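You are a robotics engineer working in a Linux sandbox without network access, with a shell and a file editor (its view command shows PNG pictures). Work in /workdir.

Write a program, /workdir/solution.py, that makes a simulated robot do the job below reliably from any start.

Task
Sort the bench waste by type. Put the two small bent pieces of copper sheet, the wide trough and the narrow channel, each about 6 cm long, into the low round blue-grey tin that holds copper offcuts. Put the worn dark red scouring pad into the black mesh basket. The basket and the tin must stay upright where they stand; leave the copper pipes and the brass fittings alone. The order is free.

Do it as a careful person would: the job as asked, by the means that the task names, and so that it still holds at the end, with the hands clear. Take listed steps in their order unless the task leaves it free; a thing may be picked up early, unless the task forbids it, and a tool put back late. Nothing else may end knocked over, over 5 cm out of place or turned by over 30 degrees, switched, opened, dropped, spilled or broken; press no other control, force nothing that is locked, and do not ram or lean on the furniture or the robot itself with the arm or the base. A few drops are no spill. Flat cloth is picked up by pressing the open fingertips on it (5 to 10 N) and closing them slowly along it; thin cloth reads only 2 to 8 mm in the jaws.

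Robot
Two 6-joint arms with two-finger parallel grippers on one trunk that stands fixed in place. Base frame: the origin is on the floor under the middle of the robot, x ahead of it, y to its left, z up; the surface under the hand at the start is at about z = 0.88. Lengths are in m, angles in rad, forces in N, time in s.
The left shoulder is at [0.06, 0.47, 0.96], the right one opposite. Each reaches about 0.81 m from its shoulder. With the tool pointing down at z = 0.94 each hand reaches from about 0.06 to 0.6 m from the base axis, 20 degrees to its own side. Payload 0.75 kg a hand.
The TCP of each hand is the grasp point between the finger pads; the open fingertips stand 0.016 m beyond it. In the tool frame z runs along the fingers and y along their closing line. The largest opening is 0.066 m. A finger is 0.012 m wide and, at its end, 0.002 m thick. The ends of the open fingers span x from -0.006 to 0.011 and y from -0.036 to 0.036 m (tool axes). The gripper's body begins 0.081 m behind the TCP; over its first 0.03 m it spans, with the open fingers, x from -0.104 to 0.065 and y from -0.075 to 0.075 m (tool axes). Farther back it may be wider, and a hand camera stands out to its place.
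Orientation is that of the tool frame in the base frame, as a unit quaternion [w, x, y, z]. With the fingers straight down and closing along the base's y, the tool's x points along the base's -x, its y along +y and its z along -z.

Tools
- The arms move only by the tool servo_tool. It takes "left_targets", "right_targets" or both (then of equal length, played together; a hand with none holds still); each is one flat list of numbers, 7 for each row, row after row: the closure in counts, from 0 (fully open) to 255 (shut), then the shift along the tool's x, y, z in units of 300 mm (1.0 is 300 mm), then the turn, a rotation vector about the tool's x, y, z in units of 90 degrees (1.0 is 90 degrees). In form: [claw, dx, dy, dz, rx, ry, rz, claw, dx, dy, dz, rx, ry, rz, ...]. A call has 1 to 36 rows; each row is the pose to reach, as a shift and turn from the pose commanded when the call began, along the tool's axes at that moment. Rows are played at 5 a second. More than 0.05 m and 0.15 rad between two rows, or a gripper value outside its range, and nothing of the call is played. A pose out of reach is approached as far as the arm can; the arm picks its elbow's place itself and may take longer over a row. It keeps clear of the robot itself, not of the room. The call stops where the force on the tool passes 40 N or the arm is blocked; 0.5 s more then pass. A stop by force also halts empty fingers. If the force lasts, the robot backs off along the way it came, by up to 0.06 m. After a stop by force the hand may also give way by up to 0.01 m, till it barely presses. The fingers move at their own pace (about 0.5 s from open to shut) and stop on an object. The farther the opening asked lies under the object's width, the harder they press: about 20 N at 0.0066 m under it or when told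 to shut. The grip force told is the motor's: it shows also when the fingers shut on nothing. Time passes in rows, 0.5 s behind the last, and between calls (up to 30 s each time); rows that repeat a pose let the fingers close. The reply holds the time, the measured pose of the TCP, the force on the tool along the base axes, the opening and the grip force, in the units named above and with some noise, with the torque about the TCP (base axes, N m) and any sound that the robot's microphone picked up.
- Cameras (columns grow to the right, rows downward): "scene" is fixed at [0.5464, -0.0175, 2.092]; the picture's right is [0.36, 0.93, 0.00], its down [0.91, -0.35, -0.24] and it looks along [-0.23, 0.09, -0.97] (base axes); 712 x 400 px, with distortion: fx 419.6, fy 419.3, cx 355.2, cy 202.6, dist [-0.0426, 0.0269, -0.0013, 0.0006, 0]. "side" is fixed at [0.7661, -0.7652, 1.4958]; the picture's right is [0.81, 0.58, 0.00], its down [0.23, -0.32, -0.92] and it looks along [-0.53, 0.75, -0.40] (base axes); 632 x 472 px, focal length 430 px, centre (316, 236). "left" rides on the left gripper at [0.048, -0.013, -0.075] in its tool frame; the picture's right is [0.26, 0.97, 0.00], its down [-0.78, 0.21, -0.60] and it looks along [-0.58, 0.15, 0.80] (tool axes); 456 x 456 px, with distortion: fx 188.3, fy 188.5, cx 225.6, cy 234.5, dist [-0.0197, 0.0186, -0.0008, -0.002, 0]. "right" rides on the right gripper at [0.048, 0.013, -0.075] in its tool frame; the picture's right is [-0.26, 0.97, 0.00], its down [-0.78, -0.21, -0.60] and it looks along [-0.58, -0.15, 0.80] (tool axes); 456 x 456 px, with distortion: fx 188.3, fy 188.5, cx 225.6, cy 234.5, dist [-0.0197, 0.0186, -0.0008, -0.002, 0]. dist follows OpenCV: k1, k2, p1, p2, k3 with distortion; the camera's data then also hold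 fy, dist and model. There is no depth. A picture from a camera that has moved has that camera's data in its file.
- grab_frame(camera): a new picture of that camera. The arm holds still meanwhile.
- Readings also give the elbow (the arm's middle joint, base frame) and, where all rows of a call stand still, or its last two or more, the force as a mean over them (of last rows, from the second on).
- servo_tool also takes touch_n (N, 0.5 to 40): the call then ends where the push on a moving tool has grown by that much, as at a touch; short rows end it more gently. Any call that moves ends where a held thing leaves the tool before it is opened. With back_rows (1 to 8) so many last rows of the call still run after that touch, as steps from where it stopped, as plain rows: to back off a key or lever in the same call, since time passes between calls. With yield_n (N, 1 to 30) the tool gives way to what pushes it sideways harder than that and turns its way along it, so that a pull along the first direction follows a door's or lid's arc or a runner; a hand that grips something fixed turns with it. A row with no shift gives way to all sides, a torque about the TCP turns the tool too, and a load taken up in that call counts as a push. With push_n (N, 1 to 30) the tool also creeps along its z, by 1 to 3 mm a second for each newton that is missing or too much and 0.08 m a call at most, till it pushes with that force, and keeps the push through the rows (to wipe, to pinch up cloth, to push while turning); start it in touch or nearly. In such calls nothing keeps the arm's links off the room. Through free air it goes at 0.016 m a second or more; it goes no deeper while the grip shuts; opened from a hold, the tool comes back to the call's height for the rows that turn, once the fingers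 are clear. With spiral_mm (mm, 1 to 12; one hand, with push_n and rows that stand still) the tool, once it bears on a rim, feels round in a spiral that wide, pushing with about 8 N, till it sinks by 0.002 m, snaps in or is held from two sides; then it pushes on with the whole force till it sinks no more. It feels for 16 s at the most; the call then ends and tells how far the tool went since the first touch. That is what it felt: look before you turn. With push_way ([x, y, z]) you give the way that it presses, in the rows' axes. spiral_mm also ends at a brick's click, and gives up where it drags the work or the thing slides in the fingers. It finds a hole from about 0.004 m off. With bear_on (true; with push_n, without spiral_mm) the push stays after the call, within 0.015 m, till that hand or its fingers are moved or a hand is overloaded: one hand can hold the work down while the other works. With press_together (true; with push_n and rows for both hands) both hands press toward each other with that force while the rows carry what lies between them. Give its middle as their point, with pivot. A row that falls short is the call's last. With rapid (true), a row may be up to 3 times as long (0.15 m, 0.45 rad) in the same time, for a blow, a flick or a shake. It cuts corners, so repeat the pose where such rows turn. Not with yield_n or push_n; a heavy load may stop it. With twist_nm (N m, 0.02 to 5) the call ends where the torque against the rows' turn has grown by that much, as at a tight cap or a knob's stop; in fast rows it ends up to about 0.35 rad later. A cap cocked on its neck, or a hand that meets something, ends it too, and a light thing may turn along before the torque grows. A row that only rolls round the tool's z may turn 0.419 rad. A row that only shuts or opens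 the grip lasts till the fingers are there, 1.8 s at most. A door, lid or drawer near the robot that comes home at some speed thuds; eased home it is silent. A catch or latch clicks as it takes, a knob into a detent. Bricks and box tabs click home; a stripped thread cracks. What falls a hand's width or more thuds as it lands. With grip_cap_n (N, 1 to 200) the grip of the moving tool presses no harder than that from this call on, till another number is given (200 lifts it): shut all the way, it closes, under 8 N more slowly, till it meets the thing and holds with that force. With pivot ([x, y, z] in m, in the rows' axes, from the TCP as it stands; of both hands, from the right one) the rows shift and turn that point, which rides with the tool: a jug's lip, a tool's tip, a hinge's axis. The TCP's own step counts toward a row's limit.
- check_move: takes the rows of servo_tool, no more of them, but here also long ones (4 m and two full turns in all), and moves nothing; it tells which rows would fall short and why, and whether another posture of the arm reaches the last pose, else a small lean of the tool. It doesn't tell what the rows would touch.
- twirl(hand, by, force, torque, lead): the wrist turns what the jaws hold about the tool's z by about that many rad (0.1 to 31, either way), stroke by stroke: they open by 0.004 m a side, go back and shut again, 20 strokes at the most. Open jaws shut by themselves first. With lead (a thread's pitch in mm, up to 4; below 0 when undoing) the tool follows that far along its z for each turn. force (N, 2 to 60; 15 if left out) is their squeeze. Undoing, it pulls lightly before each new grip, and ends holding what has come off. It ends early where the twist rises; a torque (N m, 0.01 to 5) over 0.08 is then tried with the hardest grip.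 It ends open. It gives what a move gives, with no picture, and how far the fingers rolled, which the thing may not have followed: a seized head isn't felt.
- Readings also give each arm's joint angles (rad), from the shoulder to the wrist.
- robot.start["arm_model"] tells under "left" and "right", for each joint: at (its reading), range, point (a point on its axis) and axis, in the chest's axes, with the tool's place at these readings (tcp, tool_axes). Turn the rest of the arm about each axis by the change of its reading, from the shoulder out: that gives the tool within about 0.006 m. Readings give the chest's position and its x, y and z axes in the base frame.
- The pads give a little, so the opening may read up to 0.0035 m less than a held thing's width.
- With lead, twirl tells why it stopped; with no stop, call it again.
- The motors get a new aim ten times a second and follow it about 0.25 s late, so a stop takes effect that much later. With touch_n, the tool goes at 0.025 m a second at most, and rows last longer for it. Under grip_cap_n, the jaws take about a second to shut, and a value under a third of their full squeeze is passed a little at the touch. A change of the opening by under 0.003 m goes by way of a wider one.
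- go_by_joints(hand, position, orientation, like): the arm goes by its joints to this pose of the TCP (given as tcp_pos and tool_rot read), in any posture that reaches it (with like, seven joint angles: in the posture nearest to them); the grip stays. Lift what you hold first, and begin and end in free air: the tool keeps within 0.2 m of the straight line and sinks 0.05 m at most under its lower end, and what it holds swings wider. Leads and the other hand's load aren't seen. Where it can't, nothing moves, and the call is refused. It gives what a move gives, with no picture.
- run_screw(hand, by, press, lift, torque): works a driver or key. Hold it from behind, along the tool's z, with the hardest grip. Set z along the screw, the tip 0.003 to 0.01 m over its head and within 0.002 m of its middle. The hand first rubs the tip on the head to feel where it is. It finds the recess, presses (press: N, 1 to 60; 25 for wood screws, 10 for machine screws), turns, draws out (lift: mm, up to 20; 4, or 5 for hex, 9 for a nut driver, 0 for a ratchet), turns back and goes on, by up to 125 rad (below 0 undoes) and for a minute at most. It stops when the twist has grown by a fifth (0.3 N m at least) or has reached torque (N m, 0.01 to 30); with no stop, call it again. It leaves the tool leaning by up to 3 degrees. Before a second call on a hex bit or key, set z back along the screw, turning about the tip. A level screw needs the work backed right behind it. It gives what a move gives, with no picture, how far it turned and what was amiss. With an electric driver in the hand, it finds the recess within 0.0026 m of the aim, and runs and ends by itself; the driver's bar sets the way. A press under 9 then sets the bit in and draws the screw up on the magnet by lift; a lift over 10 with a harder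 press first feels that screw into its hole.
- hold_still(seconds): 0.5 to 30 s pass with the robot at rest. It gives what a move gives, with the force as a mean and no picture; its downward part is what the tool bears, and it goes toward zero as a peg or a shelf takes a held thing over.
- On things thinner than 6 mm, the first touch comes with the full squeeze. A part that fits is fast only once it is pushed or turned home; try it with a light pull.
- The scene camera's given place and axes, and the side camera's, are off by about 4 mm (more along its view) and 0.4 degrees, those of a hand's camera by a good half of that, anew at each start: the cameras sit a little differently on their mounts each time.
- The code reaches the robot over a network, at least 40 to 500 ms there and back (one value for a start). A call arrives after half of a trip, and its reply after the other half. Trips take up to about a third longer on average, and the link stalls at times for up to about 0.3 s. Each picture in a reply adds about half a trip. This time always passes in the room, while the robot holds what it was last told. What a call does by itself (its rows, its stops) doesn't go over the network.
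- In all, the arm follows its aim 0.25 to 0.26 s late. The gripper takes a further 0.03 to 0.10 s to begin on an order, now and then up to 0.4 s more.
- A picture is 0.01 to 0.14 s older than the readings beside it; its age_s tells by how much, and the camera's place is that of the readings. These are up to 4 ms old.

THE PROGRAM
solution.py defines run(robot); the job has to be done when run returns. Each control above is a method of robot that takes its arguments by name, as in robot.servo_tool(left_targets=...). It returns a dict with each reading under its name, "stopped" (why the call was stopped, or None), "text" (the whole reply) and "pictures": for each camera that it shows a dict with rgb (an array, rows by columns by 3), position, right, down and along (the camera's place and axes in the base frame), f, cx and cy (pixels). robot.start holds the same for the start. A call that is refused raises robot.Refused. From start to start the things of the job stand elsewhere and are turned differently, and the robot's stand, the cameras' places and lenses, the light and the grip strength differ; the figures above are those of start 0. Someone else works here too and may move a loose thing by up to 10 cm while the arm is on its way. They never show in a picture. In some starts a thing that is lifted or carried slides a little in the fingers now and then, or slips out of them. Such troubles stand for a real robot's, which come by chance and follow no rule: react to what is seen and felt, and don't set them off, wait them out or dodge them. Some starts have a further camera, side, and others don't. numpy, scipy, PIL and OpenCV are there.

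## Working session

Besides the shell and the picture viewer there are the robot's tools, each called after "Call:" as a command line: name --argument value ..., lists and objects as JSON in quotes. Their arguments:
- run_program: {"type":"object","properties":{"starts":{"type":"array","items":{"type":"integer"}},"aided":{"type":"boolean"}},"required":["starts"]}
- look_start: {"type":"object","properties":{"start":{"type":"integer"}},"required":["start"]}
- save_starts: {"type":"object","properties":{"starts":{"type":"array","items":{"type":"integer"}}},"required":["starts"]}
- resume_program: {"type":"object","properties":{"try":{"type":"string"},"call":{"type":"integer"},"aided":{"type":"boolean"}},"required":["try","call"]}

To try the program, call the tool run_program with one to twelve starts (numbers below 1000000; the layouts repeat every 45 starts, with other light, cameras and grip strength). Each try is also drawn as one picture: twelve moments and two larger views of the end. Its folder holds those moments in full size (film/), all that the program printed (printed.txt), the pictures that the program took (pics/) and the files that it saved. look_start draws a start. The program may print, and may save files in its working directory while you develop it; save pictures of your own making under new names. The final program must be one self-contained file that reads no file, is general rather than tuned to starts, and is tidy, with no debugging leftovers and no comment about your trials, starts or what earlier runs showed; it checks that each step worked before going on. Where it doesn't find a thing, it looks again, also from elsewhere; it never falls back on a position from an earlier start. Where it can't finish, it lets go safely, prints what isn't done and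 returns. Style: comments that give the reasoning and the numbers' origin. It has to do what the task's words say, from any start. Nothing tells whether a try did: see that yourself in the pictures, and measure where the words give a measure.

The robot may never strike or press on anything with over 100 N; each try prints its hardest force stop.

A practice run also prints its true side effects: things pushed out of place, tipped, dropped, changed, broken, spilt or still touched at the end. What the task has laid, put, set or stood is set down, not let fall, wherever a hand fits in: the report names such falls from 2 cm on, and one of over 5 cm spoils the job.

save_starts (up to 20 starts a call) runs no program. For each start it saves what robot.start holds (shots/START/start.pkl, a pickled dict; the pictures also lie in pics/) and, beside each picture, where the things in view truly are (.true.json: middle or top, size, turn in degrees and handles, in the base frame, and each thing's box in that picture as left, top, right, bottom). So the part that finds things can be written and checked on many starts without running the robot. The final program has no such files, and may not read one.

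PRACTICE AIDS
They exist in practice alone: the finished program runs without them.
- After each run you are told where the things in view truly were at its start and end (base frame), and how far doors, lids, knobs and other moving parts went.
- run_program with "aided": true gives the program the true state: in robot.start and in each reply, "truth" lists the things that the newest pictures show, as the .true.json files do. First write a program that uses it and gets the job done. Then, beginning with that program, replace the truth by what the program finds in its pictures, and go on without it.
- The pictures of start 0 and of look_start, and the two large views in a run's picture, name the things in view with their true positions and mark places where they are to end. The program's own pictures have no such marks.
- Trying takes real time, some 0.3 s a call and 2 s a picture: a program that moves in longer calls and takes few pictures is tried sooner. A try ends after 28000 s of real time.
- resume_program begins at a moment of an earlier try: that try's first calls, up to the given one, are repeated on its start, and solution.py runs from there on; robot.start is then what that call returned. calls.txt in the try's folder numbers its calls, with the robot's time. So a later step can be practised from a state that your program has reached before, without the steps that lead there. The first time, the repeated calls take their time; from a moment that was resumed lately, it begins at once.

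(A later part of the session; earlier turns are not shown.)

Call:
run_program --starts '[360,361,362,363,364,365,366,367,368,369,370,371]' --aided true

```text
start 360: the program ran to its end; ended at 250 s after 151 calls; force stops 0; side effects: none; picture: runs/060_start360/film.png
truly, at the start (base frame, m): copper trough middle [0.504, -0.043, 0.884], turned 49.0 degrees; scrap tin middle [0.371, -0.274, 0.903], turned 46.0 degrees; copper channel middle [0.572, -0.168, 0.884], turned 166.0 degrees; scouring pad middle [0.332, -0.093, 0.886]; waste paper basket middle [0.42, 0.159, 1.025], turned -6.0 degrees; wire brush middle [0.26, 0.52, 0.9], turned -88.0 degrees; copper boiler plate middle [0.499, 0.46, 0.883], turned -90.0 degrees; pipe offcut middle [0.383, -0.285, 0.887], turned 46.0 degrees; pipe offcut middle [0.371, -0.273, 0.887], turned 46.0 degrees; pipe offcut middle [0.359, -0.262, 0.887], turned 46.0 degrees; union nut on the gauge pipe middle [0.483, -0.306, 0.886], turned -89.0 degrees; union nut on the bent pipe middle [0.525, -0.364, 0.885], turned -90.0 degrees; steel cab side middle [0.497, 0.63, 0.881], turned -90.0 degrees; pressure gauge middle [0.552, -0.317, 0.89], turned -89.0 degrees; bent copper pipe middle [0.56, -0.383, 0.887], turned -90.0 degrees; thick copper pipe middle [0.544, -0.295, 0.887], turned -90.0 degrees
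truly, at the end (base frame, m): copper trough middle [0.366, -0.278, 0.889], turned -8.0 degrees; scrap tin middle [0.368, -0.274, 0.903], turned 48.0 degrees; copper channel middle [0.363, -0.276, 0.897], turned 134.0 degrees; scouring pad middle [0.393, 0.189, 0.89]; waste paper basket middle [0.42, 0.159, 1.025], turned -6.0 degrees; wire brush middle [0.26, 0.52, 0.9], turned -88.0 degrees; vice jaw middle [0.214, 0.85, 0.948], slid to 0.0 (shut 0.0, open 0.08); steel cab side middle [0.497, 0.63, 0.881], turned -90.0 degrees; copper boiler plate middle [0.499, 0.46, 0.883], turned -90.0 degrees
truly, parts that move: vice jaw slides from 0 (shut) to 80 (open) mm: 0 at the start, 0 to 0 on the way, 0 at the end; bath lid turns from 0 (shut) to 105 (open) degrees: -0 at the start, -0 to -0 on the way, -0 at the end; valve adjuster turns from -180 (shut) to 180 (open) degrees: 0 at the start, 0 to 0 on the way, -0 at the end; valve adjuster turns from -180 (shut) to 180 (open) degrees: 0 at the start, 0 to 0 on the way, 0 at the end; valve adjuster turns from -180 (shut) to 180 (open) degrees: -0 at the start, -0 to -0 on the way, -0 at the end; timer dial turns from 0 (shut) to 120 (open) degrees: 0 at the start, 0 to 0 on the way, 0 at the end; start button slides from 0 (shut) to 3 (open) mm: -0 at the start, -0 to -0 on the way, -0 at the end; vice screw bar turns from 0 (shut) to 200 (open) degrees: 0 at the start, 0 to 0 on the way, 0 at the end
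Carrying the channel: stopped in row 5 (right hand): the held thing left the tool; the commanded pose is now the measured one.
Looking again: the channel was not delivered.
Carrying the channel: it has slipped out.
Looking again: the channel was not delivered.
All sorted.

start 361: the program ran to its end; ended at 295 s after 170 calls; force stops 0; side effects: none; picture: runs/060_start361/film.png
truly, at the start (base frame, m): copper trough middle [0.605, -0.065, 0.884], turned -87.0 degrees; scrap tin middle [0.373, -0.335, 0.903], turned -120.0 degrees; copper channel middle [0.532, -0.061, 0.884], turned 103.0 degrees; scouring pad middle [0.293, -0.137, 0.886]; waste paper basket middle [0.418, 0.136, 1.025], turned 89.0 degrees; wire brush middle [0.31, 0.57, 0.9], turned -88.0 degrees; pipe offcut middle [0.373, -0.336, 0.887], turned -120.0 degrees; pipe offcut middle [0.388, -0.344, 0.887], turned -120.0 degrees; pipe offcut middle [0.359, -0.327, 0.887], turned -120.0 degrees; copper boiler plate middle [0.549, 0.51, 0.883], turned -90.0 degrees; union nut on the bent pipe middle [0.575, -0.314, 0.885], turned -90.0 degrees; steel parts tray middle [0.59, -0.61, 0.891], turned 0.0 degrees; steel cab side middle [0.547, 0.68, 0.881], turned -90.0 degrees; pressure gauge middle [0.602, -0.267, 0.89], turned -89.0 degrees; bent copper pipe middle [0.61, -0.333, 0.887], turned -90.0 degrees; timer dial middle [0.671, 0.536, 0.918], turned to 0.0 degrees (shut 0.0, open 120.0)
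truly, at the end (base frame, m): copper trough middle [0.375, -0.334, 0.893], turned -35.0 degrees; scrap tin middle [0.372, -0.335, 0.903], turned -120.0 degrees; copper channel middle [0.379, -0.343, 0.899], turned 53.0 degrees; scouring pad middle [0.374, 0.141, 0.89]; waste paper basket middle [0.418, 0.136, 1.025], turned 89.0 degrees; wire brush middle [0.31, 0.57, 0.9], turned -88.0 degrees; pipe offcut middle [0.373, -0.334, 0.887], turned -118.0 degrees; vice jaw middle [0.264, 0.9, 0.948], slid to 0.0 (shut 0.0, open 0.08); pipe offcut middle [0.359, -0.327, 0.887], turned -117.0 degrees; pen middle [0.35, -0.83, 0.885], turned -85.0 degrees
truly, parts that move: timer dial turns from 0 (shut) to 120 (open) degrees: 0 at the start, 0 to 0 on the way, 0 at the end; vice jaw slides from 0 (shut) to 80 (open) mm: 0 at the start, 0 to 0 on the way, 0 at the end; valve adjuster turns from -180 (shut) to 180 (open) degrees: 0 at the start, 0 to 0 on the way, 0 at the end; valve adjuster turns from -180 (shut) to 180 (open) degrees: 0 at the start, 0 to 0 on the way, 0 at the end; valve adjuster turns from -180 (shut) to 180 (open) degrees: -0 at the start, -0 to -0 on the way, -0 at the end; bath lid turns from 0 (shut) to 105 (open) degrees: -0 at the start, -0 to -0 on the way, -0 at the end; valve lever turns from 0 (shut) to 60 (open) degrees: -0 at the start, -0 to -0 on the way, -0 at the end; valve spindle slides from 0 (shut) to 2 (open) mm: -0 at the start, -0 to -0 on the way, -0 at the end
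Looking again: the pad was not delivered.
Carrying the channel: stopped in row 5 (right hand): the held thing left the tool; the commanded pose is now the measured one.
Looking again: the channel was not delivered.
All sorted.

start 362: the program ran to its end; ended at 284 s after 162 calls; force stops 0; side effects: none; picture: runs/060_start362/film.png
truly, at the start (base frame, m): copper trough middle [0.511, 0.039, 0.884], turned 105.0 degrees; scrap tin middle [0.401, -0.325, 0.903], turned -15.0 degrees; copper channel middle [0.514, -0.04, 0.884], turned -61.0 degrees; scouring pad middle [0.296, -0.036, 0.886]; waste paper basket middle [0.427, 0.235, 1.025], turned -94.0 degrees; wire brush middle [0.26, 0.57, 0.9], turned -88.0 degrees; pipe offcut middle [0.397, -0.341, 0.887], turned -15.0 degrees; pipe offcut middle [0.402, -0.325, 0.887], turned -15.0 degrees; pipe offcut middle [0.406, -0.308, 0.887], turned -15.0 degrees; copper boiler plate middle [0.499, 0.51, 0.883], turned -90.0 degrees; union nut on the bent pipe middle [0.525, -0.314, 0.885], turned -90.0 degrees; steel parts tray middle [0.54, -0.61, 0.891], turned 0.0 degrees; union nut on the gauge pipe middle [0.483, -0.256, 0.886], turned -89.0 degrees; steel cab side middle [0.497, 0.68, 0.881], turned -90.0 degrees; timer dial middle [0.621, 0.536, 0.918], turned to 0.0 degrees (shut 0.0, open 120.0); bent copper pipe middle [0.56, -0.333, 0.887], turned -90.0 degrees
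truly, at the end (base frame, m): copper trough middle [0.402, -0.335, 0.889], turned 119.0 degrees; scrap tin middle [0.401, -0.325, 0.903], turned -15.0 degrees; copper channel middle [0.405, -0.326, 0.892], turned -13.0 degrees; scouring pad middle [0.404, 0.253, 0.89]; waste paper basket middle [0.427, 0.235, 1.025], turned -94.0 degrees; wire brush middle [0.26, 0.57, 0.9], turned -88.0 degrees; copper boiler plate middle [0.499, 0.51, 0.883], turned -90.0 degrees; steel cab side middle [0.497, 0.68, 0.881], turned -90.0 degrees; pen middle [0.3, -0.83, 0.885], turned -85.0 degrees; vice jaw middle [0.214, 0.9, 0.948], slid to 0.0 (shut 0.0, open 0.08); steel parts tray middle [0.54, -0.61, 0.891], turned 0.0 degrees; index card middle [0.385, -0.815, 0.88], turned -87.0 degrees; pump lever middle [0.584, -0.83, 1.033], turned to -0.0 degrees (shut 0.0, open 30.0)
truly, parts that move: timer dial turns from 0 (shut) to 120 (open) degrees: 0 at the start, 0 to 0 on the way, 0 at the end; vice jaw slides from 0 (shut) to 80 (open) mm: 0 at the start, 0 to 0 on the way, 0 at the end; valve adjuster turns from -180 (shut) to 180 (open) degrees: 0 at the start, 0 to 0 on the way, 0 at the end; bath lid turns from 0 (shut) to 105 (open) degrees: -0 at the start, -0 to -0 on the way, -0 at the end; start button slides from 0 (shut) to 3 (open) mm: -0 at the start, -0 to -0 on the way, -0 at the end; pump lever turns from 0 (shut) to 30 (open) degrees: -0 at the start, -0 to -0 on the way, -0 at the end; valve adjuster turns from -180 (shut) to 180 (open) degrees: 0 at the start, 0 to 0 on the way, 0 at the end; valve adjuster turns from -180 (shut) to 180 (open) degrees: -0 at the start, -0 to -0 on the way, -0 at the end
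Looking again: the pad was not delivered.
All sorted.

start 363: the program ran to its end; ended at 246 s after 116 calls; force stops 0; side effects: none; picture: runs/060_start363/film.png
truly, at the start (base frame, m): copper trough middle [0.483, -0.042, 0.884], turned 169.0 degrees; scrap tin middle [0.289, -0.224, 0.903], turned 43.0 degrees; copper channel middle [0.485, -0.127, 0.884], turned 64.0 degrees; scouring pad middle [0.256, -0.063, 0.886]; waste paper basket middle [0.36, 0.225, 1.025], turned 131.0 degrees; wire brush middle [0.26, 0.57, 0.9], turned -88.0 degrees; copper boiler plate middle [0.499, 0.51, 0.883], turned -90.0 degrees; pipe offcut middle [0.301, -0.236, 0.887], turned 43.0 degrees; pipe offcut middle [0.289, -0.223, 0.887], turned 43.0 degrees; pipe offcut middle [0.277, -0.211, 0.887], turned 43.0 degrees; steel parts tray middle [0.54, -0.61, 0.891], turned 0.0 degrees; steel cab side middle [0.497, 0.68, 0.881], turned -90.0 degrees; timer dial middle [0.621, 0.536, 0.918], turned to 0.0 degrees (shut 0.0, open 120.0); bent copper pipe middle [0.56, -0.333, 0.887], turned -90.0 degrees; pressure gauge middle [0.552, -0.267, 0.89], turned -89.0 degrees; thick copper pipe middle [0.544, -0.245, 0.887], turned -90.0 degrees
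truly, at the end (base frame, m): copper trough middle [0.289, -0.224, 0.889], turned 171.0 degrees; scrap tin middle [0.289, -0.224, 0.903], turned 43.0 degrees; copper channel middle [0.288, -0.226, 0.897], turned 153.0 degrees; scouring pad middle [0.324, 0.233, 0.89]; waste paper basket middle [0.36, 0.225, 1.025], turned 131.0 degrees; wire brush middle [0.26, 0.57, 0.9], turned -88.0 degrees; copper boiler plate middle [0.499, 0.51, 0.883], turned -90.0 degrees; steel cab side middle [0.497, 0.68, 0.881], turned -90.0 degrees; pen middle [0.3, -0.83, 0.885], turned -85.0 degrees; steel parts tray middle [0.54, -0.61, 0.891], turned 0.0 degrees; index card middle [0.385, -0.815, 0.88], turned -87.0 degrees; vice jaw middle [0.214, 0.9, 0.948], slid to 0.0 (shut 0.0, open 0.08); pump lever middle [0.584, -0.83, 1.033], turned to -0.0 degrees (shut 0.0, open 30.0)
truly, parts that move: timer dial turns from 0 (shut) to 120 (open) degrees: 0 at the start, 0 to 0 on the way, 0 at the end; vice jaw slides from 0 (shut) to 80 (open) mm: 0 at the start, 0 to 0 on the way, 0 at the end; pump lever turns from 0 (shut) to 30 (open) degrees: -0 at the start, -0 to -0 on the way, -0 at the end; valve adjuster turns from -180 (shut) to 180 (open) degrees: 0 at the start, 0 to 0 on the way, 0 at the end; valve adjuster turns from -180 (shut) to 180 (open) degrees: -0 at the start, -0 to -0 on the way, -0 at the end; valve adjuster turns from -180 (shut) to 180 (open) degrees: 0 at the start, 0 to 0 on the way, 0 at the end; bath lid turns from 0 (shut) to 105 (open) degrees: -0 at the start, -0 to -0 on the way, -0 at the end
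Looking again: the pad was not delivered.
All sorted.

start 364: the program ran to its end; ended at 420 s after 218 calls; force stops 0; side effects: none; picture: runs/060_start364/film.png
truly, at the start (base frame, m): copper trough middle [0.551, 0.095, 0.884], turned 80.0 degrees; scrap tin middle [0.369, -0.144, 0.903], turned -1.0 degrees; copper channel middle [0.528, 0.009, 0.884], turned 171.0 degrees; scouring pad middle [0.338, 0.047, 0.886]; waste paper basket middle [0.438, 0.295, 1.025], turned -102.0 degrees; wire brush middle [0.31, 0.67, 0.9], turned -88.0 degrees; pen middle [0.35, -0.73, 0.885], turned -85.0 degrees; index card middle [0.435, -0.715, 0.88], turned -87.0 degrees; copper boiler plate middle [0.549, 0.61, 0.883], turned -90.0 degrees; steel parts tray middle [0.59, -0.51, 0.891], turned 0.0 degrees; pipe offcut middle [0.369, -0.16, 0.887], turned -1.0 degrees; pipe offcut middle [0.369, -0.143, 0.887], turned -1.0 degrees; pump lever middle [0.634, -0.73, 1.033], turned to -0.0 degrees (shut 0.0, open 30.0); pipe offcut middle [0.37, -0.126, 0.887], turned -1.0 degrees
truly, at the end (base frame, m): copper trough middle [0.369, -0.142, 0.894], turned 78.0 degrees; scrap tin middle [0.371, -0.144, 0.903], turned -1.0 degrees; copper channel middle [0.361, -0.147, 0.904], turned -140.0 degrees; scouring pad middle [0.409, 0.311, 0.89]; waste paper basket middle [0.438, 0.295, 1.025], turned -102.0 degrees; wire brush middle [0.31, 0.67, 0.9], turned -88.0 degrees; pen middle [0.35, -0.73, 0.885], turned -85.0 degrees; index card middle [0.435, -0.715, 0.88], turned -87.0 degrees; pump lever middle [0.634, -0.73, 1.033], turned to -0.0 degrees (shut 0.0, open 30.0)
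truly, parts that move: pump lever turns from 0 (shut) to 30 (open) degrees: -0 at the start, -0 to -0 on the way, -0 at the end; timer dial turns from 0 (shut) to 120 (open) degrees: 0 at the start, 0 to 0 on the way, 0 at the end; valve adjuster turns from -180 (shut) to 180 (open) degrees: -0 at the start, -0 to -0 on the way, -0 at the end; valve adjuster turns from -180 (shut) to 180 (open) degrees: 0 at the start, 0 to 0 on the way, 0 at the end; valve adjuster turns from -180 (shut) to 180 (open) degrees: -0 at the start, -0 to -0 on the way, -0 at the end; release lever turns from 0 (shut) to 90 (open) degrees: 0 at the start, 0 to 0 on the way, 0 at the end; valve spindle slides from 0 (shut) to 2 (open) mm: -0 at the start, -0 to -0 on the way, -0 at the end; pump ram slides from -1 (shut) to 20 (open) mm: 0 at the start, 0 to 0 on the way, 0 at the end
Looking again: no channel where it was seen.
Carrying the channel: stopped in row 5 (right hand): the held thing left the tool; the commanded pose is now the measured one.
Looking again: the channel was not delivered.
Carrying the channel: stopped in row 5 (right hand): the held thing left the tool; the commanded pose is now the measured one.
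Looking again: the channel was not delivered.
All sorted.

start 365: the program ran to its end; ended at 200 s after 125 calls; force stops 0; side effects: none; picture: runs/060_start365/film.png
truly, at the start (base frame, m): copper trough middle [0.584, -0.094, 0.884], turned 175.0 degrees; scrap tin middle [0.365, -0.333, 0.903], turned 24.0 degrees; copper channel middle [0.52, -0.12, 0.884], turned -90.0 degrees; scouring pad middle [0.31, -0.044, 0.886]; waste paper basket middle [0.378, 0.243, 1.025], turned -169.0 degrees; wire brush middle [0.31, 0.57, 0.9], turned -88.0 degrees; pipe offcut middle [0.372, -0.348, 0.887], turned 24.0 degrees; pipe offcut middle [0.365, -0.332, 0.887], turned 24.0 degrees; pipe offcut middle [0.358, -0.317, 0.887], turned 24.0 degrees; copper boiler plate middle [0.549, 0.51, 0.883], turned -90.0 degrees; union nut on the bent pipe middle [0.575, -0.314, 0.885], turned -90.0 degrees; steel parts tray middle [0.59, -0.61, 0.891], turned 0.0 degrees; steel cab side middle [0.547, 0.68, 0.881], turned -90.0 degrees; pressure gauge middle [0.602, -0.267, 0.89], turned -89.0 degrees; bent copper pipe middle [0.61, -0.333, 0.887], turned -90.0 degrees; timer dial middle [0.671, 0.536, 0.918], turned to 0.0 degrees (shut 0.0, open 120.0)
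truly, at the end (base frame, m): copper trough middle [0.37, -0.335, 0.889], turned 151.0 degrees; scrap tin middle [0.365, -0.333, 0.903], turned 24.0 degrees; copper channel middle [0.368, -0.336, 0.897], turned -12.0 degrees; scouring pad middle [0.337, 0.258, 0.89]; waste paper basket middle [0.378, 0.243, 1.025], turned -169.0 degrees; wire brush middle [0.31, 0.57, 0.9], turned -88.0 degrees; pipe offcut middle [0.379, -0.354, 0.887], turned -5.0 degrees; vice jaw middle [0.264, 0.9, 0.948], slid to 0.0 (shut 0.0, open 0.08); pen middle [0.35, -0.83, 0.885], turned -85.0 degrees; pipe offcut middle [0.36, -0.324, 0.887], turned 19.0 degrees; pipe offcut middle [0.358, -0.317, 0.887], turned 24.0 degrees
truly, parts that move: timer dial turns from 0 (shut) to 120 (open) degrees: 0 at the start, 0 to 0 on the way, 0 at the end; vice jaw slides from 0 (shut) to 80 (open) mm: 0 at the start, 0 to 0 on the way, 0 at the end; bath lid turns from 0 (shut) to 105 (open) degrees: -0 at the start, -0 to -0 on the way, -0 at the end; valve adjuster turns from -180 (shut) to 180 (open) degrees: 0 at the start, 0 to 0 on the way, -0 at the end; valve adjuster turns from -180 (shut) to 180 (open) degrees: 0 at the start, 0 to 0 on the way, 0 at the end; valve adjuster turns from -180 (shut) to 180 (open) degrees: -0 at the start, -0 to -0 on the way, -0 at the end; valve spindle slides from 0 (shut) to 2 (open) mm: -0 at the start, -0 to -0 on the way, -0 at the end
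Looking again: no channel where it was seen.
Carrying the channel: stopped in row 4 (right hand): the held thing left the tool; the commanded pose is now the measured one.
Looking again: the channel was not delivered.
All sorted.

start 366: the program ran to its end; ended at 304 s after 174 calls; force stops 1, the hardest at 40 N; side effects: none; picture: runs/060_start366/film.png
truly, at the start (base frame, m): copper trough middle [0.494, -0.111, 0.884], turned -108.0 degrees; scrap tin middle [0.274, -0.427, 0.903], turned -67.0 degrees; copper channel middle [0.552, -0.231, 0.884], turned 126.0 degrees; scouring pad middle [0.275, -0.164, 0.886]; waste paper basket middle [0.448, 0.175, 1.025], turned -96.0 degrees; wire brush middle [0.26, 0.47, 0.9], turned -88.0 degrees; pipe offcut middle [0.29, -0.421, 0.887], turned -67.0 degrees; pipe offcut middle [0.275, -0.427, 0.887], turned -67.0 degrees; pipe offcut middle [0.259, -0.434, 0.887], turned -67.0 degrees; copper boiler plate middle [0.499, 0.41, 0.883], turned -90.0 degrees; steel cab side middle [0.497, 0.58, 0.881], turned -90.0 degrees; union nut on the bent pipe middle [0.525, -0.414, 0.885], turned -90.0 degrees; pressure gauge middle [0.552, -0.367, 0.89], turned -89.0 degrees; thick copper pipe middle [0.544, -0.345, 0.887], turned -90.0 degrees; bent copper pipe middle [0.56, -0.433, 0.887], turned -90.0 degrees; thin copper pipe middle [0.57, -0.351, 0.882], turned -90.0 degrees
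truly, at the end (base frame, m): copper trough middle [0.275, -0.418, 0.892], turned -116.0 degrees; scrap tin middle [0.271, -0.426, 0.903], turned -67.0 degrees; copper channel middle [0.269, -0.423, 0.895], turned 163.0 degrees; scouring pad middle [0.416, 0.182, 0.89]; waste paper basket middle [0.448, 0.175, 1.025], turned -96.0 degrees; wire brush middle [0.26, 0.47, 0.9], turned -88.0 degrees; vice jaw middle [0.214, 0.8, 0.948], slid to 0.0 (shut 0.0, open 0.08); pipe offcut middle [0.256, -0.432, 0.887], turned -67.0 degrees; pipe offcut middle [0.292, -0.417, 0.887], turned -69.0 degrees; vice screw bar middle [0.135, 0.8, 0.926], turned to 0.0 degrees (shut 0.0, open 200.0); steel cab side middle [0.497, 0.58, 0.881], turned -90.0 degrees
truly, parts that move: vice jaw slides from 0 (shut) to 80 (open) mm: 0 at the start, 0 to 0 on the way, 0 at the end; vice screw bar turns from 0 (shut) to 200 (open) degrees: 0 at the start, 0 to 0 on the way, 0 at the end; valve adjuster turns from -180 (shut) to 180 (open) degrees: 0 at the start, 0 to 0 on the way, 0 at the end; valve adjuster turns from -180 (shut) to 180 (open) degrees: -0 at the start, -0 to -0 on the way, -0 at the end; valve adjuster turns from -180 (shut) to 180 (open) degrees: 0 at the start, 0 to 0 on the way, -0 at the end; timer dial turns from 0 (shut) to 120 (open) degrees: 0 at the start, 0 to 0 on the way, 0 at the end; start button slides from 0 (shut) to 3 (open) mm: -0 at the start, -0 to -0 on the way, -0 at the end; bath lid turns from 0 (shut) to 105 (open) degrees: -0 at the start, -0 to -0 on the way, -0 at the end
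Carrying the trough: stopped in row 5 (right hand): the held thing left the tool; the commanded pose is now the measured one.
Carrying the trough: it has slipped out.
Looking again: the trough was not delivered.
Carrying the channel: stopped in row 5 (right hand): the held thing left the tool; the commanded pose is now the measured one.
Looking again: the channel was not delivered.
Carrying the channel: stopped in row 8 (right hand): the held thing left the tool; the commanded pose is now the measured one.
Looking again: the channel was not delivered.
All sorted.

start 367: the program ran to its end; ended at 184 s after 100 calls; force stops 0; side effects: none; picture: runs/060_start367/film.png
truly, at the start (base frame, m): copper trough middle [0.526, -0.034, 0.884], turned 5.0 degrees; scrap tin middle [0.252, -0.241, 0.903], turned 126.0 degrees; copper channel middle [0.556, -0.131, 0.884], turned 84.0 degrees; scouring pad middle [0.399, -0.067, 0.886]; waste paper basket middle [0.381, 0.228, 1.025], turned 28.0 degrees; wire brush middle [0.26, 0.57, 0.9], turned -88.0 degrees; copper boiler plate middle [0.499, 0.51, 0.883], turned -90.0 degrees; pipe offcut middle [0.238, -0.251, 0.887], turned 126.0 degrees; pipe offcut middle [0.251, -0.241, 0.887], turned 126.0 degrees; pipe offcut middle [0.265, -0.231, 0.887], turned 126.0 degrees; union nut on the bent pipe middle [0.525, -0.314, 0.885], turned -90.0 degrees; steel parts tray middle [0.54, -0.61, 0.891], turned 0.0 degrees; union nut on the gauge pipe middle [0.483, -0.256, 0.886], turned -89.0 degrees; steel cab side middle [0.497, 0.68, 0.881], turned -90.0 degrees; timer dial middle [0.621, 0.536, 0.918], turned to 0.0 degrees (shut 0.0, open 120.0); bent copper pipe middle [0.56, -0.333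, 0.887], turned -90.0 degrees
truly, at the end (base frame, m): copper trough middle [0.249, -0.234, 0.894], turned -4.0 degrees; scrap tin middle [0.252, -0.24, 0.903], turned 127.0 degrees; copper channel middle [0.268, -0.252, 0.893], turned 73.0 degrees; scouring pad middle [0.359, 0.264, 0.89]; waste paper basket middle [0.381, 0.228, 1.025], turned 28.0 degrees; wire brush middle [0.26, 0.57, 0.9], turned -88.0 degrees; copper boiler plate middle [0.499, 0.51, 0.883], turned -90.0 degrees; steel cab side middle [0.497, 0.68, 0.881], turned -90.0 degrees; pen middle [0.3, -0.83, 0.885], turned -85.0 degrees; vice jaw middle [0.214, 0.9, 0.948], slid to 0.0 (shut 0.0, open 0.08); index card middle [0.385, -0.815, 0.88], turned -87.0 degrees; steel parts tray middle [0.54, -0.61, 0.891], turned 0.0 degrees; pump lever middle [0.584, -0.83, 1.033], turned to -0.0 degrees (shut 0.0, open 30.0)
truly, parts that move: timer dial turns from 0 (shut) to 120 (open) degrees: 0 at the start, 0 to 0 on the way, 0 at the end; vice jaw slides from 0 (shut) to 80 (open) mm: 0 at the start, 0 to 0 on the way, 0 at the end; pump lever turns from 0 (shut) to 30 (open) degrees: -0 at the start, -0 to -0 on the way, -0 at the end; bath lid turns from 0 (shut) to 105 (open) degrees: -0 at the start, -0 to -0 on the way, -0 at the end; valve adjuster turns from -180 (shut) to 180 (open) degrees: 0 at the start, 0 to 0 on the way, -0 at the end; start button slides from 0 (shut) to 3 (open) mm: -0 at the start, -0 to -0 on the way, -0 at the end; valve adjuster turns from -180 (shut) to 180 (open) degrees: 0 at the start, 0 to 0 on the way, 0 at the end; valve adjuster turns from -180 (shut) to 180 (open) degrees: -0 at the start, -0 to -0 on the way, -0 at the end
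All sorted.

start 368: the program ran to its end; ended at 162 s after 100 calls; force stops 0; side effects: none; picture: runs/060_start368/film.png
truly, at the start (base frame, m): copper trough middle [0.472, -0.089, 0.884], turned 20.0 degrees; scrap tin middle [0.294, -0.379, 0.903], turned -46.0 degrees; copper channel middle [0.471, -0.183, 0.884], turned -160.0 degrees; scouring pad middle [0.346, -0.036, 0.886]; waste paper basket middle [0.365, 0.226, 1.025], turned -174.0 degrees; wire brush middle [0.26, 0.52, 0.9], turned -88.0 degrees; pipe offcut middle [0.283, -0.391, 0.887], turned -46.0 degrees; pipe offcut middle [0.295, -0.379, 0.887], turned -46.0 degrees; pipe offcut middle [0.307, -0.367, 0.887], turned -46.0 degrees; copper boiler plate middle [0.499, 0.46, 0.883], turned -90.0 degrees; union nut on the gauge pipe middle [0.483, -0.306, 0.886], turned -89.0 degrees; union nut on the bent pipe middle [0.525, -0.364, 0.885], turned -90.0 degrees; steel cab side middle [0.497, 0.63, 0.881], turned -90.0 degrees; pressure gauge middle [0.552, -0.317, 0.89], turned -89.0 degrees; bent copper pipe middle [0.56, -0.383, 0.887], turned -90.0 degrees; thick copper pipe middle [0.544, -0.295, 0.887], turned -90.0 degrees
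truly, at the end (base frame, m): copper trough middle [0.285, -0.372, 0.893], turned -9.0 degrees; scrap tin middle [0.294, -0.379, 0.903], turned -46.0 degrees; copper channel middle [0.294, -0.382, 0.895], turned -157.0 degrees; scouring pad middle [0.371, 0.251, 0.89]; waste paper basket middle [0.365, 0.226, 1.025], turned -173.0 degrees; wire brush middle [0.26, 0.52, 0.9], turned -88.0 degrees; vice jaw middle [0.214, 0.85, 0.948], slid to 0.0 (shut 0.0, open 0.08); steel cab side middle [0.497, 0.63, 0.881], turned -90.0 degrees; copper boiler plate middle [0.499, 0.46, 0.883], turned -90.0 degrees; vice screw bar middle [0.135, 0.85, 0.926], turned to 0.0 degrees (shut 0.0, open 200.0)
truly, parts that move: vice jaw slides from 0 (shut) to 80 (open) mm: 0 at the start, 0 to 0 on the way, 0 at the end; vice screw bar turns from 0 (shut) to 200 (open) degrees: 0 at the start, 0 to 0 on the way, 0 at the end; bath lid turns from 0 (shut) to 105 (open) degrees: -0 at the start, -0 to -0 on the way, -0 at the end; timer dial turns from 0 (shut) to 120 (open) degrees: 0 at the start, 0 to 0 on the way, 0 at the end; start button slides from 0 (shut) to 3 (open) mm: -0 at the start, -0 to -0 on the way, -0 at the end; valve adjuster turns from -180 (shut) to 180 (open) degrees: 0 at the start, 0 to 0 on the way, -0 at the end; valve adjuster turns from -180 (shut) to 180 (open) degrees: 0 at the start, 0 to 0 on the way, 0 at the end; valve adjuster turns from -180 (shut) to 180 (open) degrees: -0 at the start, -0 to -0 on the way, -0 at the end
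All sorted.

start 369: the program ran to its end; ended at 192 s after 108 calls; force stops 0; side effects: none; picture: runs/060_start369/film.png
truly, at the start (base frame, m): copper trough middle [0.535, -0.025, 0.884], turned 72.0 degrees; scrap tin middle [0.327, -0.132, 0.903], turned 106.0 degrees; copper channel middle [0.54, -0.139, 0.884], turned -22.0 degrees; scouring pad middle [0.444, -0.02, 0.886]; waste paper basket middle [0.405, 0.263, 1.025], turned 167.0 degrees; wire brush middle [0.31, 0.57, 0.9], turned -88.0 degrees; copper boiler plate middle [0.549, 0.51, 0.883], turned -90.0 degrees; union nut on the bent pipe middle [0.575, -0.314, 0.885], turned -90.0 degrees; steel parts tray middle [0.59, -0.61, 0.891], turned 0.0 degrees; steel cab side middle [0.547, 0.68, 0.881], turned -90.0 degrees; pipe offcut middle [0.31, -0.137, 0.887], turned 106.0 degrees; pipe offcut middle [0.326, -0.132, 0.887], turned 106.0 degrees; pipe offcut middle [0.343, -0.127, 0.887], turned 106.0 degrees; pressure gauge middle [0.602, -0.267, 0.89], turned -89.0 degrees; bent copper pipe middle [0.61, -0.333, 0.887], turned -90.0 degrees; timer dial middle [0.671, 0.536, 0.918], turned to 0.0 degrees (shut 0.0, open 120.0)
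truly, at the end (base frame, m): copper trough middle [0.333, -0.136, 0.894], turned 119.0 degrees; scrap tin middle [0.328, -0.132, 0.903], turned 106.0 degrees; copper channel middle [0.318, -0.118, 0.894], turned 54.0 degrees; scouring pad middle [0.415, 0.305, 0.89]; waste paper basket middle [0.405, 0.263, 1.025], turned 167.0 degrees; wire brush middle [0.31, 0.57, 0.9], turned -88.0 degrees; vice jaw middle [0.264, 0.9, 0.948], slid to 0.0 (shut 0.0, open 0.08); pen middle [0.35, -0.83, 0.885], turned -85.0 degrees; copper boiler plate middle [0.549, 0.51, 0.883], turned -90.0 degrees
truly, parts that move: timer dial turns from 0 (shut) to 120 (open) degrees: 0 at the start, 0 to 0 on the way, 0 at the end; vice jaw slides from 0 (shut) to 80 (open) mm: 0 at the start, 0 to 0 on the way, 0 at the end; valve adjuster turns from -180 (shut) to 180 (open) degrees: 0 at the start, 0 to 0 on the way, 0 at the end; valve adjuster turns from -180 (shut) to 180 (open) degrees: -0 at the start, -0 to -0 on the way, -0 at the end; start button slides from 0 (shut) to 3 (open) mm: -0 at the start, -0 to -0 on the way, -0 at the end; valve spindle slides from 0 (shut) to 2 (open) mm: -0 at the start, -0 to -0 on the way, -0 at the end; valve adjuster turns from -180 (shut) to 180 (open) degrees: 0 at the start, 0 to 0 on the way, 0 at the end
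All sorted.

start 370: the program ran to its end; ended at 180 s after 95 calls; force stops 0; side effects: none; picture: runs/060_start370/film.png
truly, at the start (base frame, m): copper trough middle [0.482, 0.053, 0.884], turned -2.0 degrees; scrap tin middle [0.305, -0.219, 0.903], turned 104.0 degrees; copper channel middle [0.509, -0.052, 0.884], turned -111.0 degrees; scouring pad middle [0.365, 0.031, 0.886]; waste paper basket middle [0.39, 0.279, 1.025], turned -107.0 degrees; wire brush middle [0.26, 0.62, 0.9], turned -88.0 degrees; copper boiler plate middle [0.499, 0.56, 0.883], turned -90.0 degrees; pipe offcut middle [0.288, -0.223, 0.887], turned 104.0 degrees; pipe offcut middle [0.304, -0.219, 0.887], turned 104.0 degrees; steel parts tray middle [0.54, -0.56, 0.891], turned 0.0 degrees; pipe offcut middle [0.321, -0.215, 0.887], turned 104.0 degrees; union nut on the bent pipe middle [0.525, -0.264, 0.885], turned -90.0 degrees; pen middle [0.3, -0.78, 0.885], turned -85.0 degrees; index card middle [0.385, -0.765, 0.88], turned -87.0 degrees; timer dial middle [0.621, 0.586, 0.918], turned to 0.0 degrees (shut 0.0, open 120.0); union nut on the gauge pipe middle [0.483, -0.206, 0.886], turned -89.0 degrees
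truly, at the end (base frame, m): copper trough middle [0.302, -0.221, 0.893], turned -11.0 degrees; scrap tin middle [0.305, -0.219, 0.903], turned 104.0 degrees; copper channel middle [0.315, -0.228, 0.894], turned -124.0 degrees; scouring pad middle [0.423, 0.314, 0.89]; waste paper basket middle [0.39, 0.279, 1.025], turned -107.0 degrees; wire brush middle [0.26, 0.62, 0.9], turned -88.0 degrees; pen middle [0.3, -0.78, 0.885], turned -85.0 degrees; copper boiler plate middle [0.499, 0.56, 0.883], turned -90.0 degrees; index card middle [0.385, -0.765, 0.88], turned -87.0 degrees; pump lever middle [0.584, -0.78, 1.033], turned to -0.0 degrees (shut 0.0, open 30.0); steel cab side middle [0.497, 0.73, 0.881], turned -90.0 degrees; steel parts tray middle [0.54, -0.56, 0.891], turned 0.0 degrees
truly, parts that move: timer dial turns from 0 (shut) to 120 (open) degrees: 0 at the start, 0 to 0 on the way, 0 at the end; pump lever turns from 0 (shut) to 30 (open) degrees: -0 at the start, -0 to -0 on the way, -0 at the end; bath lid turns from 0 (shut) to 105 (open) degrees: -0 at the start, -0 to -0 on the way, -0 at the end; valve adjuster turns from -180 (shut) to 180 (open) degrees: 0 at the start, 0 to 0 on the way, -0 at the end; valve adjuster turns from -180 (shut) to 180 (open) degrees: 0 at the start, 0 to 0 on the way, 0 at the end; valve adjuster turns from -180 (shut) to 180 (open) degrees: -0 at the start, -0 to -0 on the way, -0 at the end; valve spindle slides from 0 (shut) to 2 (open) mm: -0 at the start, -0 to -0 on the way, -0 at the end
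Looking again: no channel where it was seen.
All sorted.

start 371: the program ran to its end; ended at 183 s after 115 calls; force stops 0; side effects: none; picture: runs/060_start371/film.png
truly, at the start (base frame, m): copper trough middle [0.531, -0.003, 0.884], turned 174.0 degrees; scrap tin middle [0.312, -0.168, 0.903], turned 29.0 degrees; copper channel middle [0.569, -0.082, 0.884], turned 3.0 degrees; scouring pad middle [0.281, -0.042, 0.886]; waste paper basket middle [0.423, 0.212, 1.025], turned 86.0 degrees; wire brush middle [0.26, 0.62, 0.9], turned -88.0 degrees; copper boiler plate middle [0.499, 0.56, 0.883], turned -90.0 degrees; steel parts tray middle [0.54, -0.56, 0.891], turned 0.0 degrees; pipe offcut middle [0.32, -0.182, 0.887], turned 29.0 degrees; pipe offcut middle [0.312, -0.167, 0.887], turned 29.0 degrees; union nut on the bent pipe middle [0.525, -0.264, 0.885], turned -90.0 degrees; pen middle [0.3, -0.78, 0.885], turned -85.0 degrees; index card middle [0.385, -0.765, 0.88], turned -87.0 degrees; pipe offcut middle [0.304, -0.153, 0.887], turned 29.0 degrees; timer dial middle [0.621, 0.586, 0.918], turned to 0.0 degrees (shut 0.0, open 120.0); steel cab side middle [0.497, 0.73, 0.881], turned -90.0 degrees
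truly, at the end (base frame, m): copper trough middle [0.318, -0.167, 0.889], turned 179.0 degrees; scrap tin middle [0.312, -0.168, 0.903], turned 30.0 degrees; copper channel middle [0.307, -0.168, 0.896], turned 8.0 degrees; scouring pad middle [0.391, 0.246, 0.89]; waste paper basket middle [0.423, 0.212, 1.025], turned 86.0 degrees; wire brush middle [0.26, 0.62, 0.9], turned -88.0 degrees; pen middle [0.3, -0.78, 0.885], turned -85.0 degrees; copper boiler plate middle [0.499, 0.56, 0.883], turned -90.0 degrees; index card middle [0.385, -0.765, 0.88], turned -87.0 degrees; pump lever middle [0.584, -0.78, 1.033], turned to -0.0 degrees (shut 0.0, open 30.0); steel parts tray middle [0.54, -0.56, 0.891], turned 0.0 degrees; steel cab side middle [0.497, 0.73, 0.881], turned -90.0 degrees
truly, parts that move: timer dial turns from 0 (shut) to 120 (open) degrees: 0 at the start, 0 to 0 on the way, 0 at the end; pump lever turns from 0 (shut) to 30 (open) degrees: -0 at the start, -0 to -0 on the way, -0 at the end; valve adjuster turns from -180 (shut) to 180 (open) degrees: 0 at the start, 0 to 0 on the way, -0 at the end; valve adjuster turns from -180 (shut) to 180 (open) degrees: 0 at the start, 0 to 0 on the way, 0 at the end; valve adjuster turns from -180 (shut) to 180 (open) degrees: -0 at the start, -0 to -0 on the way, -0 at the end; valve lever turns from 0 (shut) to 60 (open) degrees: -0 at the start, -0 to -0 on the way, -0 at the end
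Looking again: no channel where it was seen.
All sorted.
```

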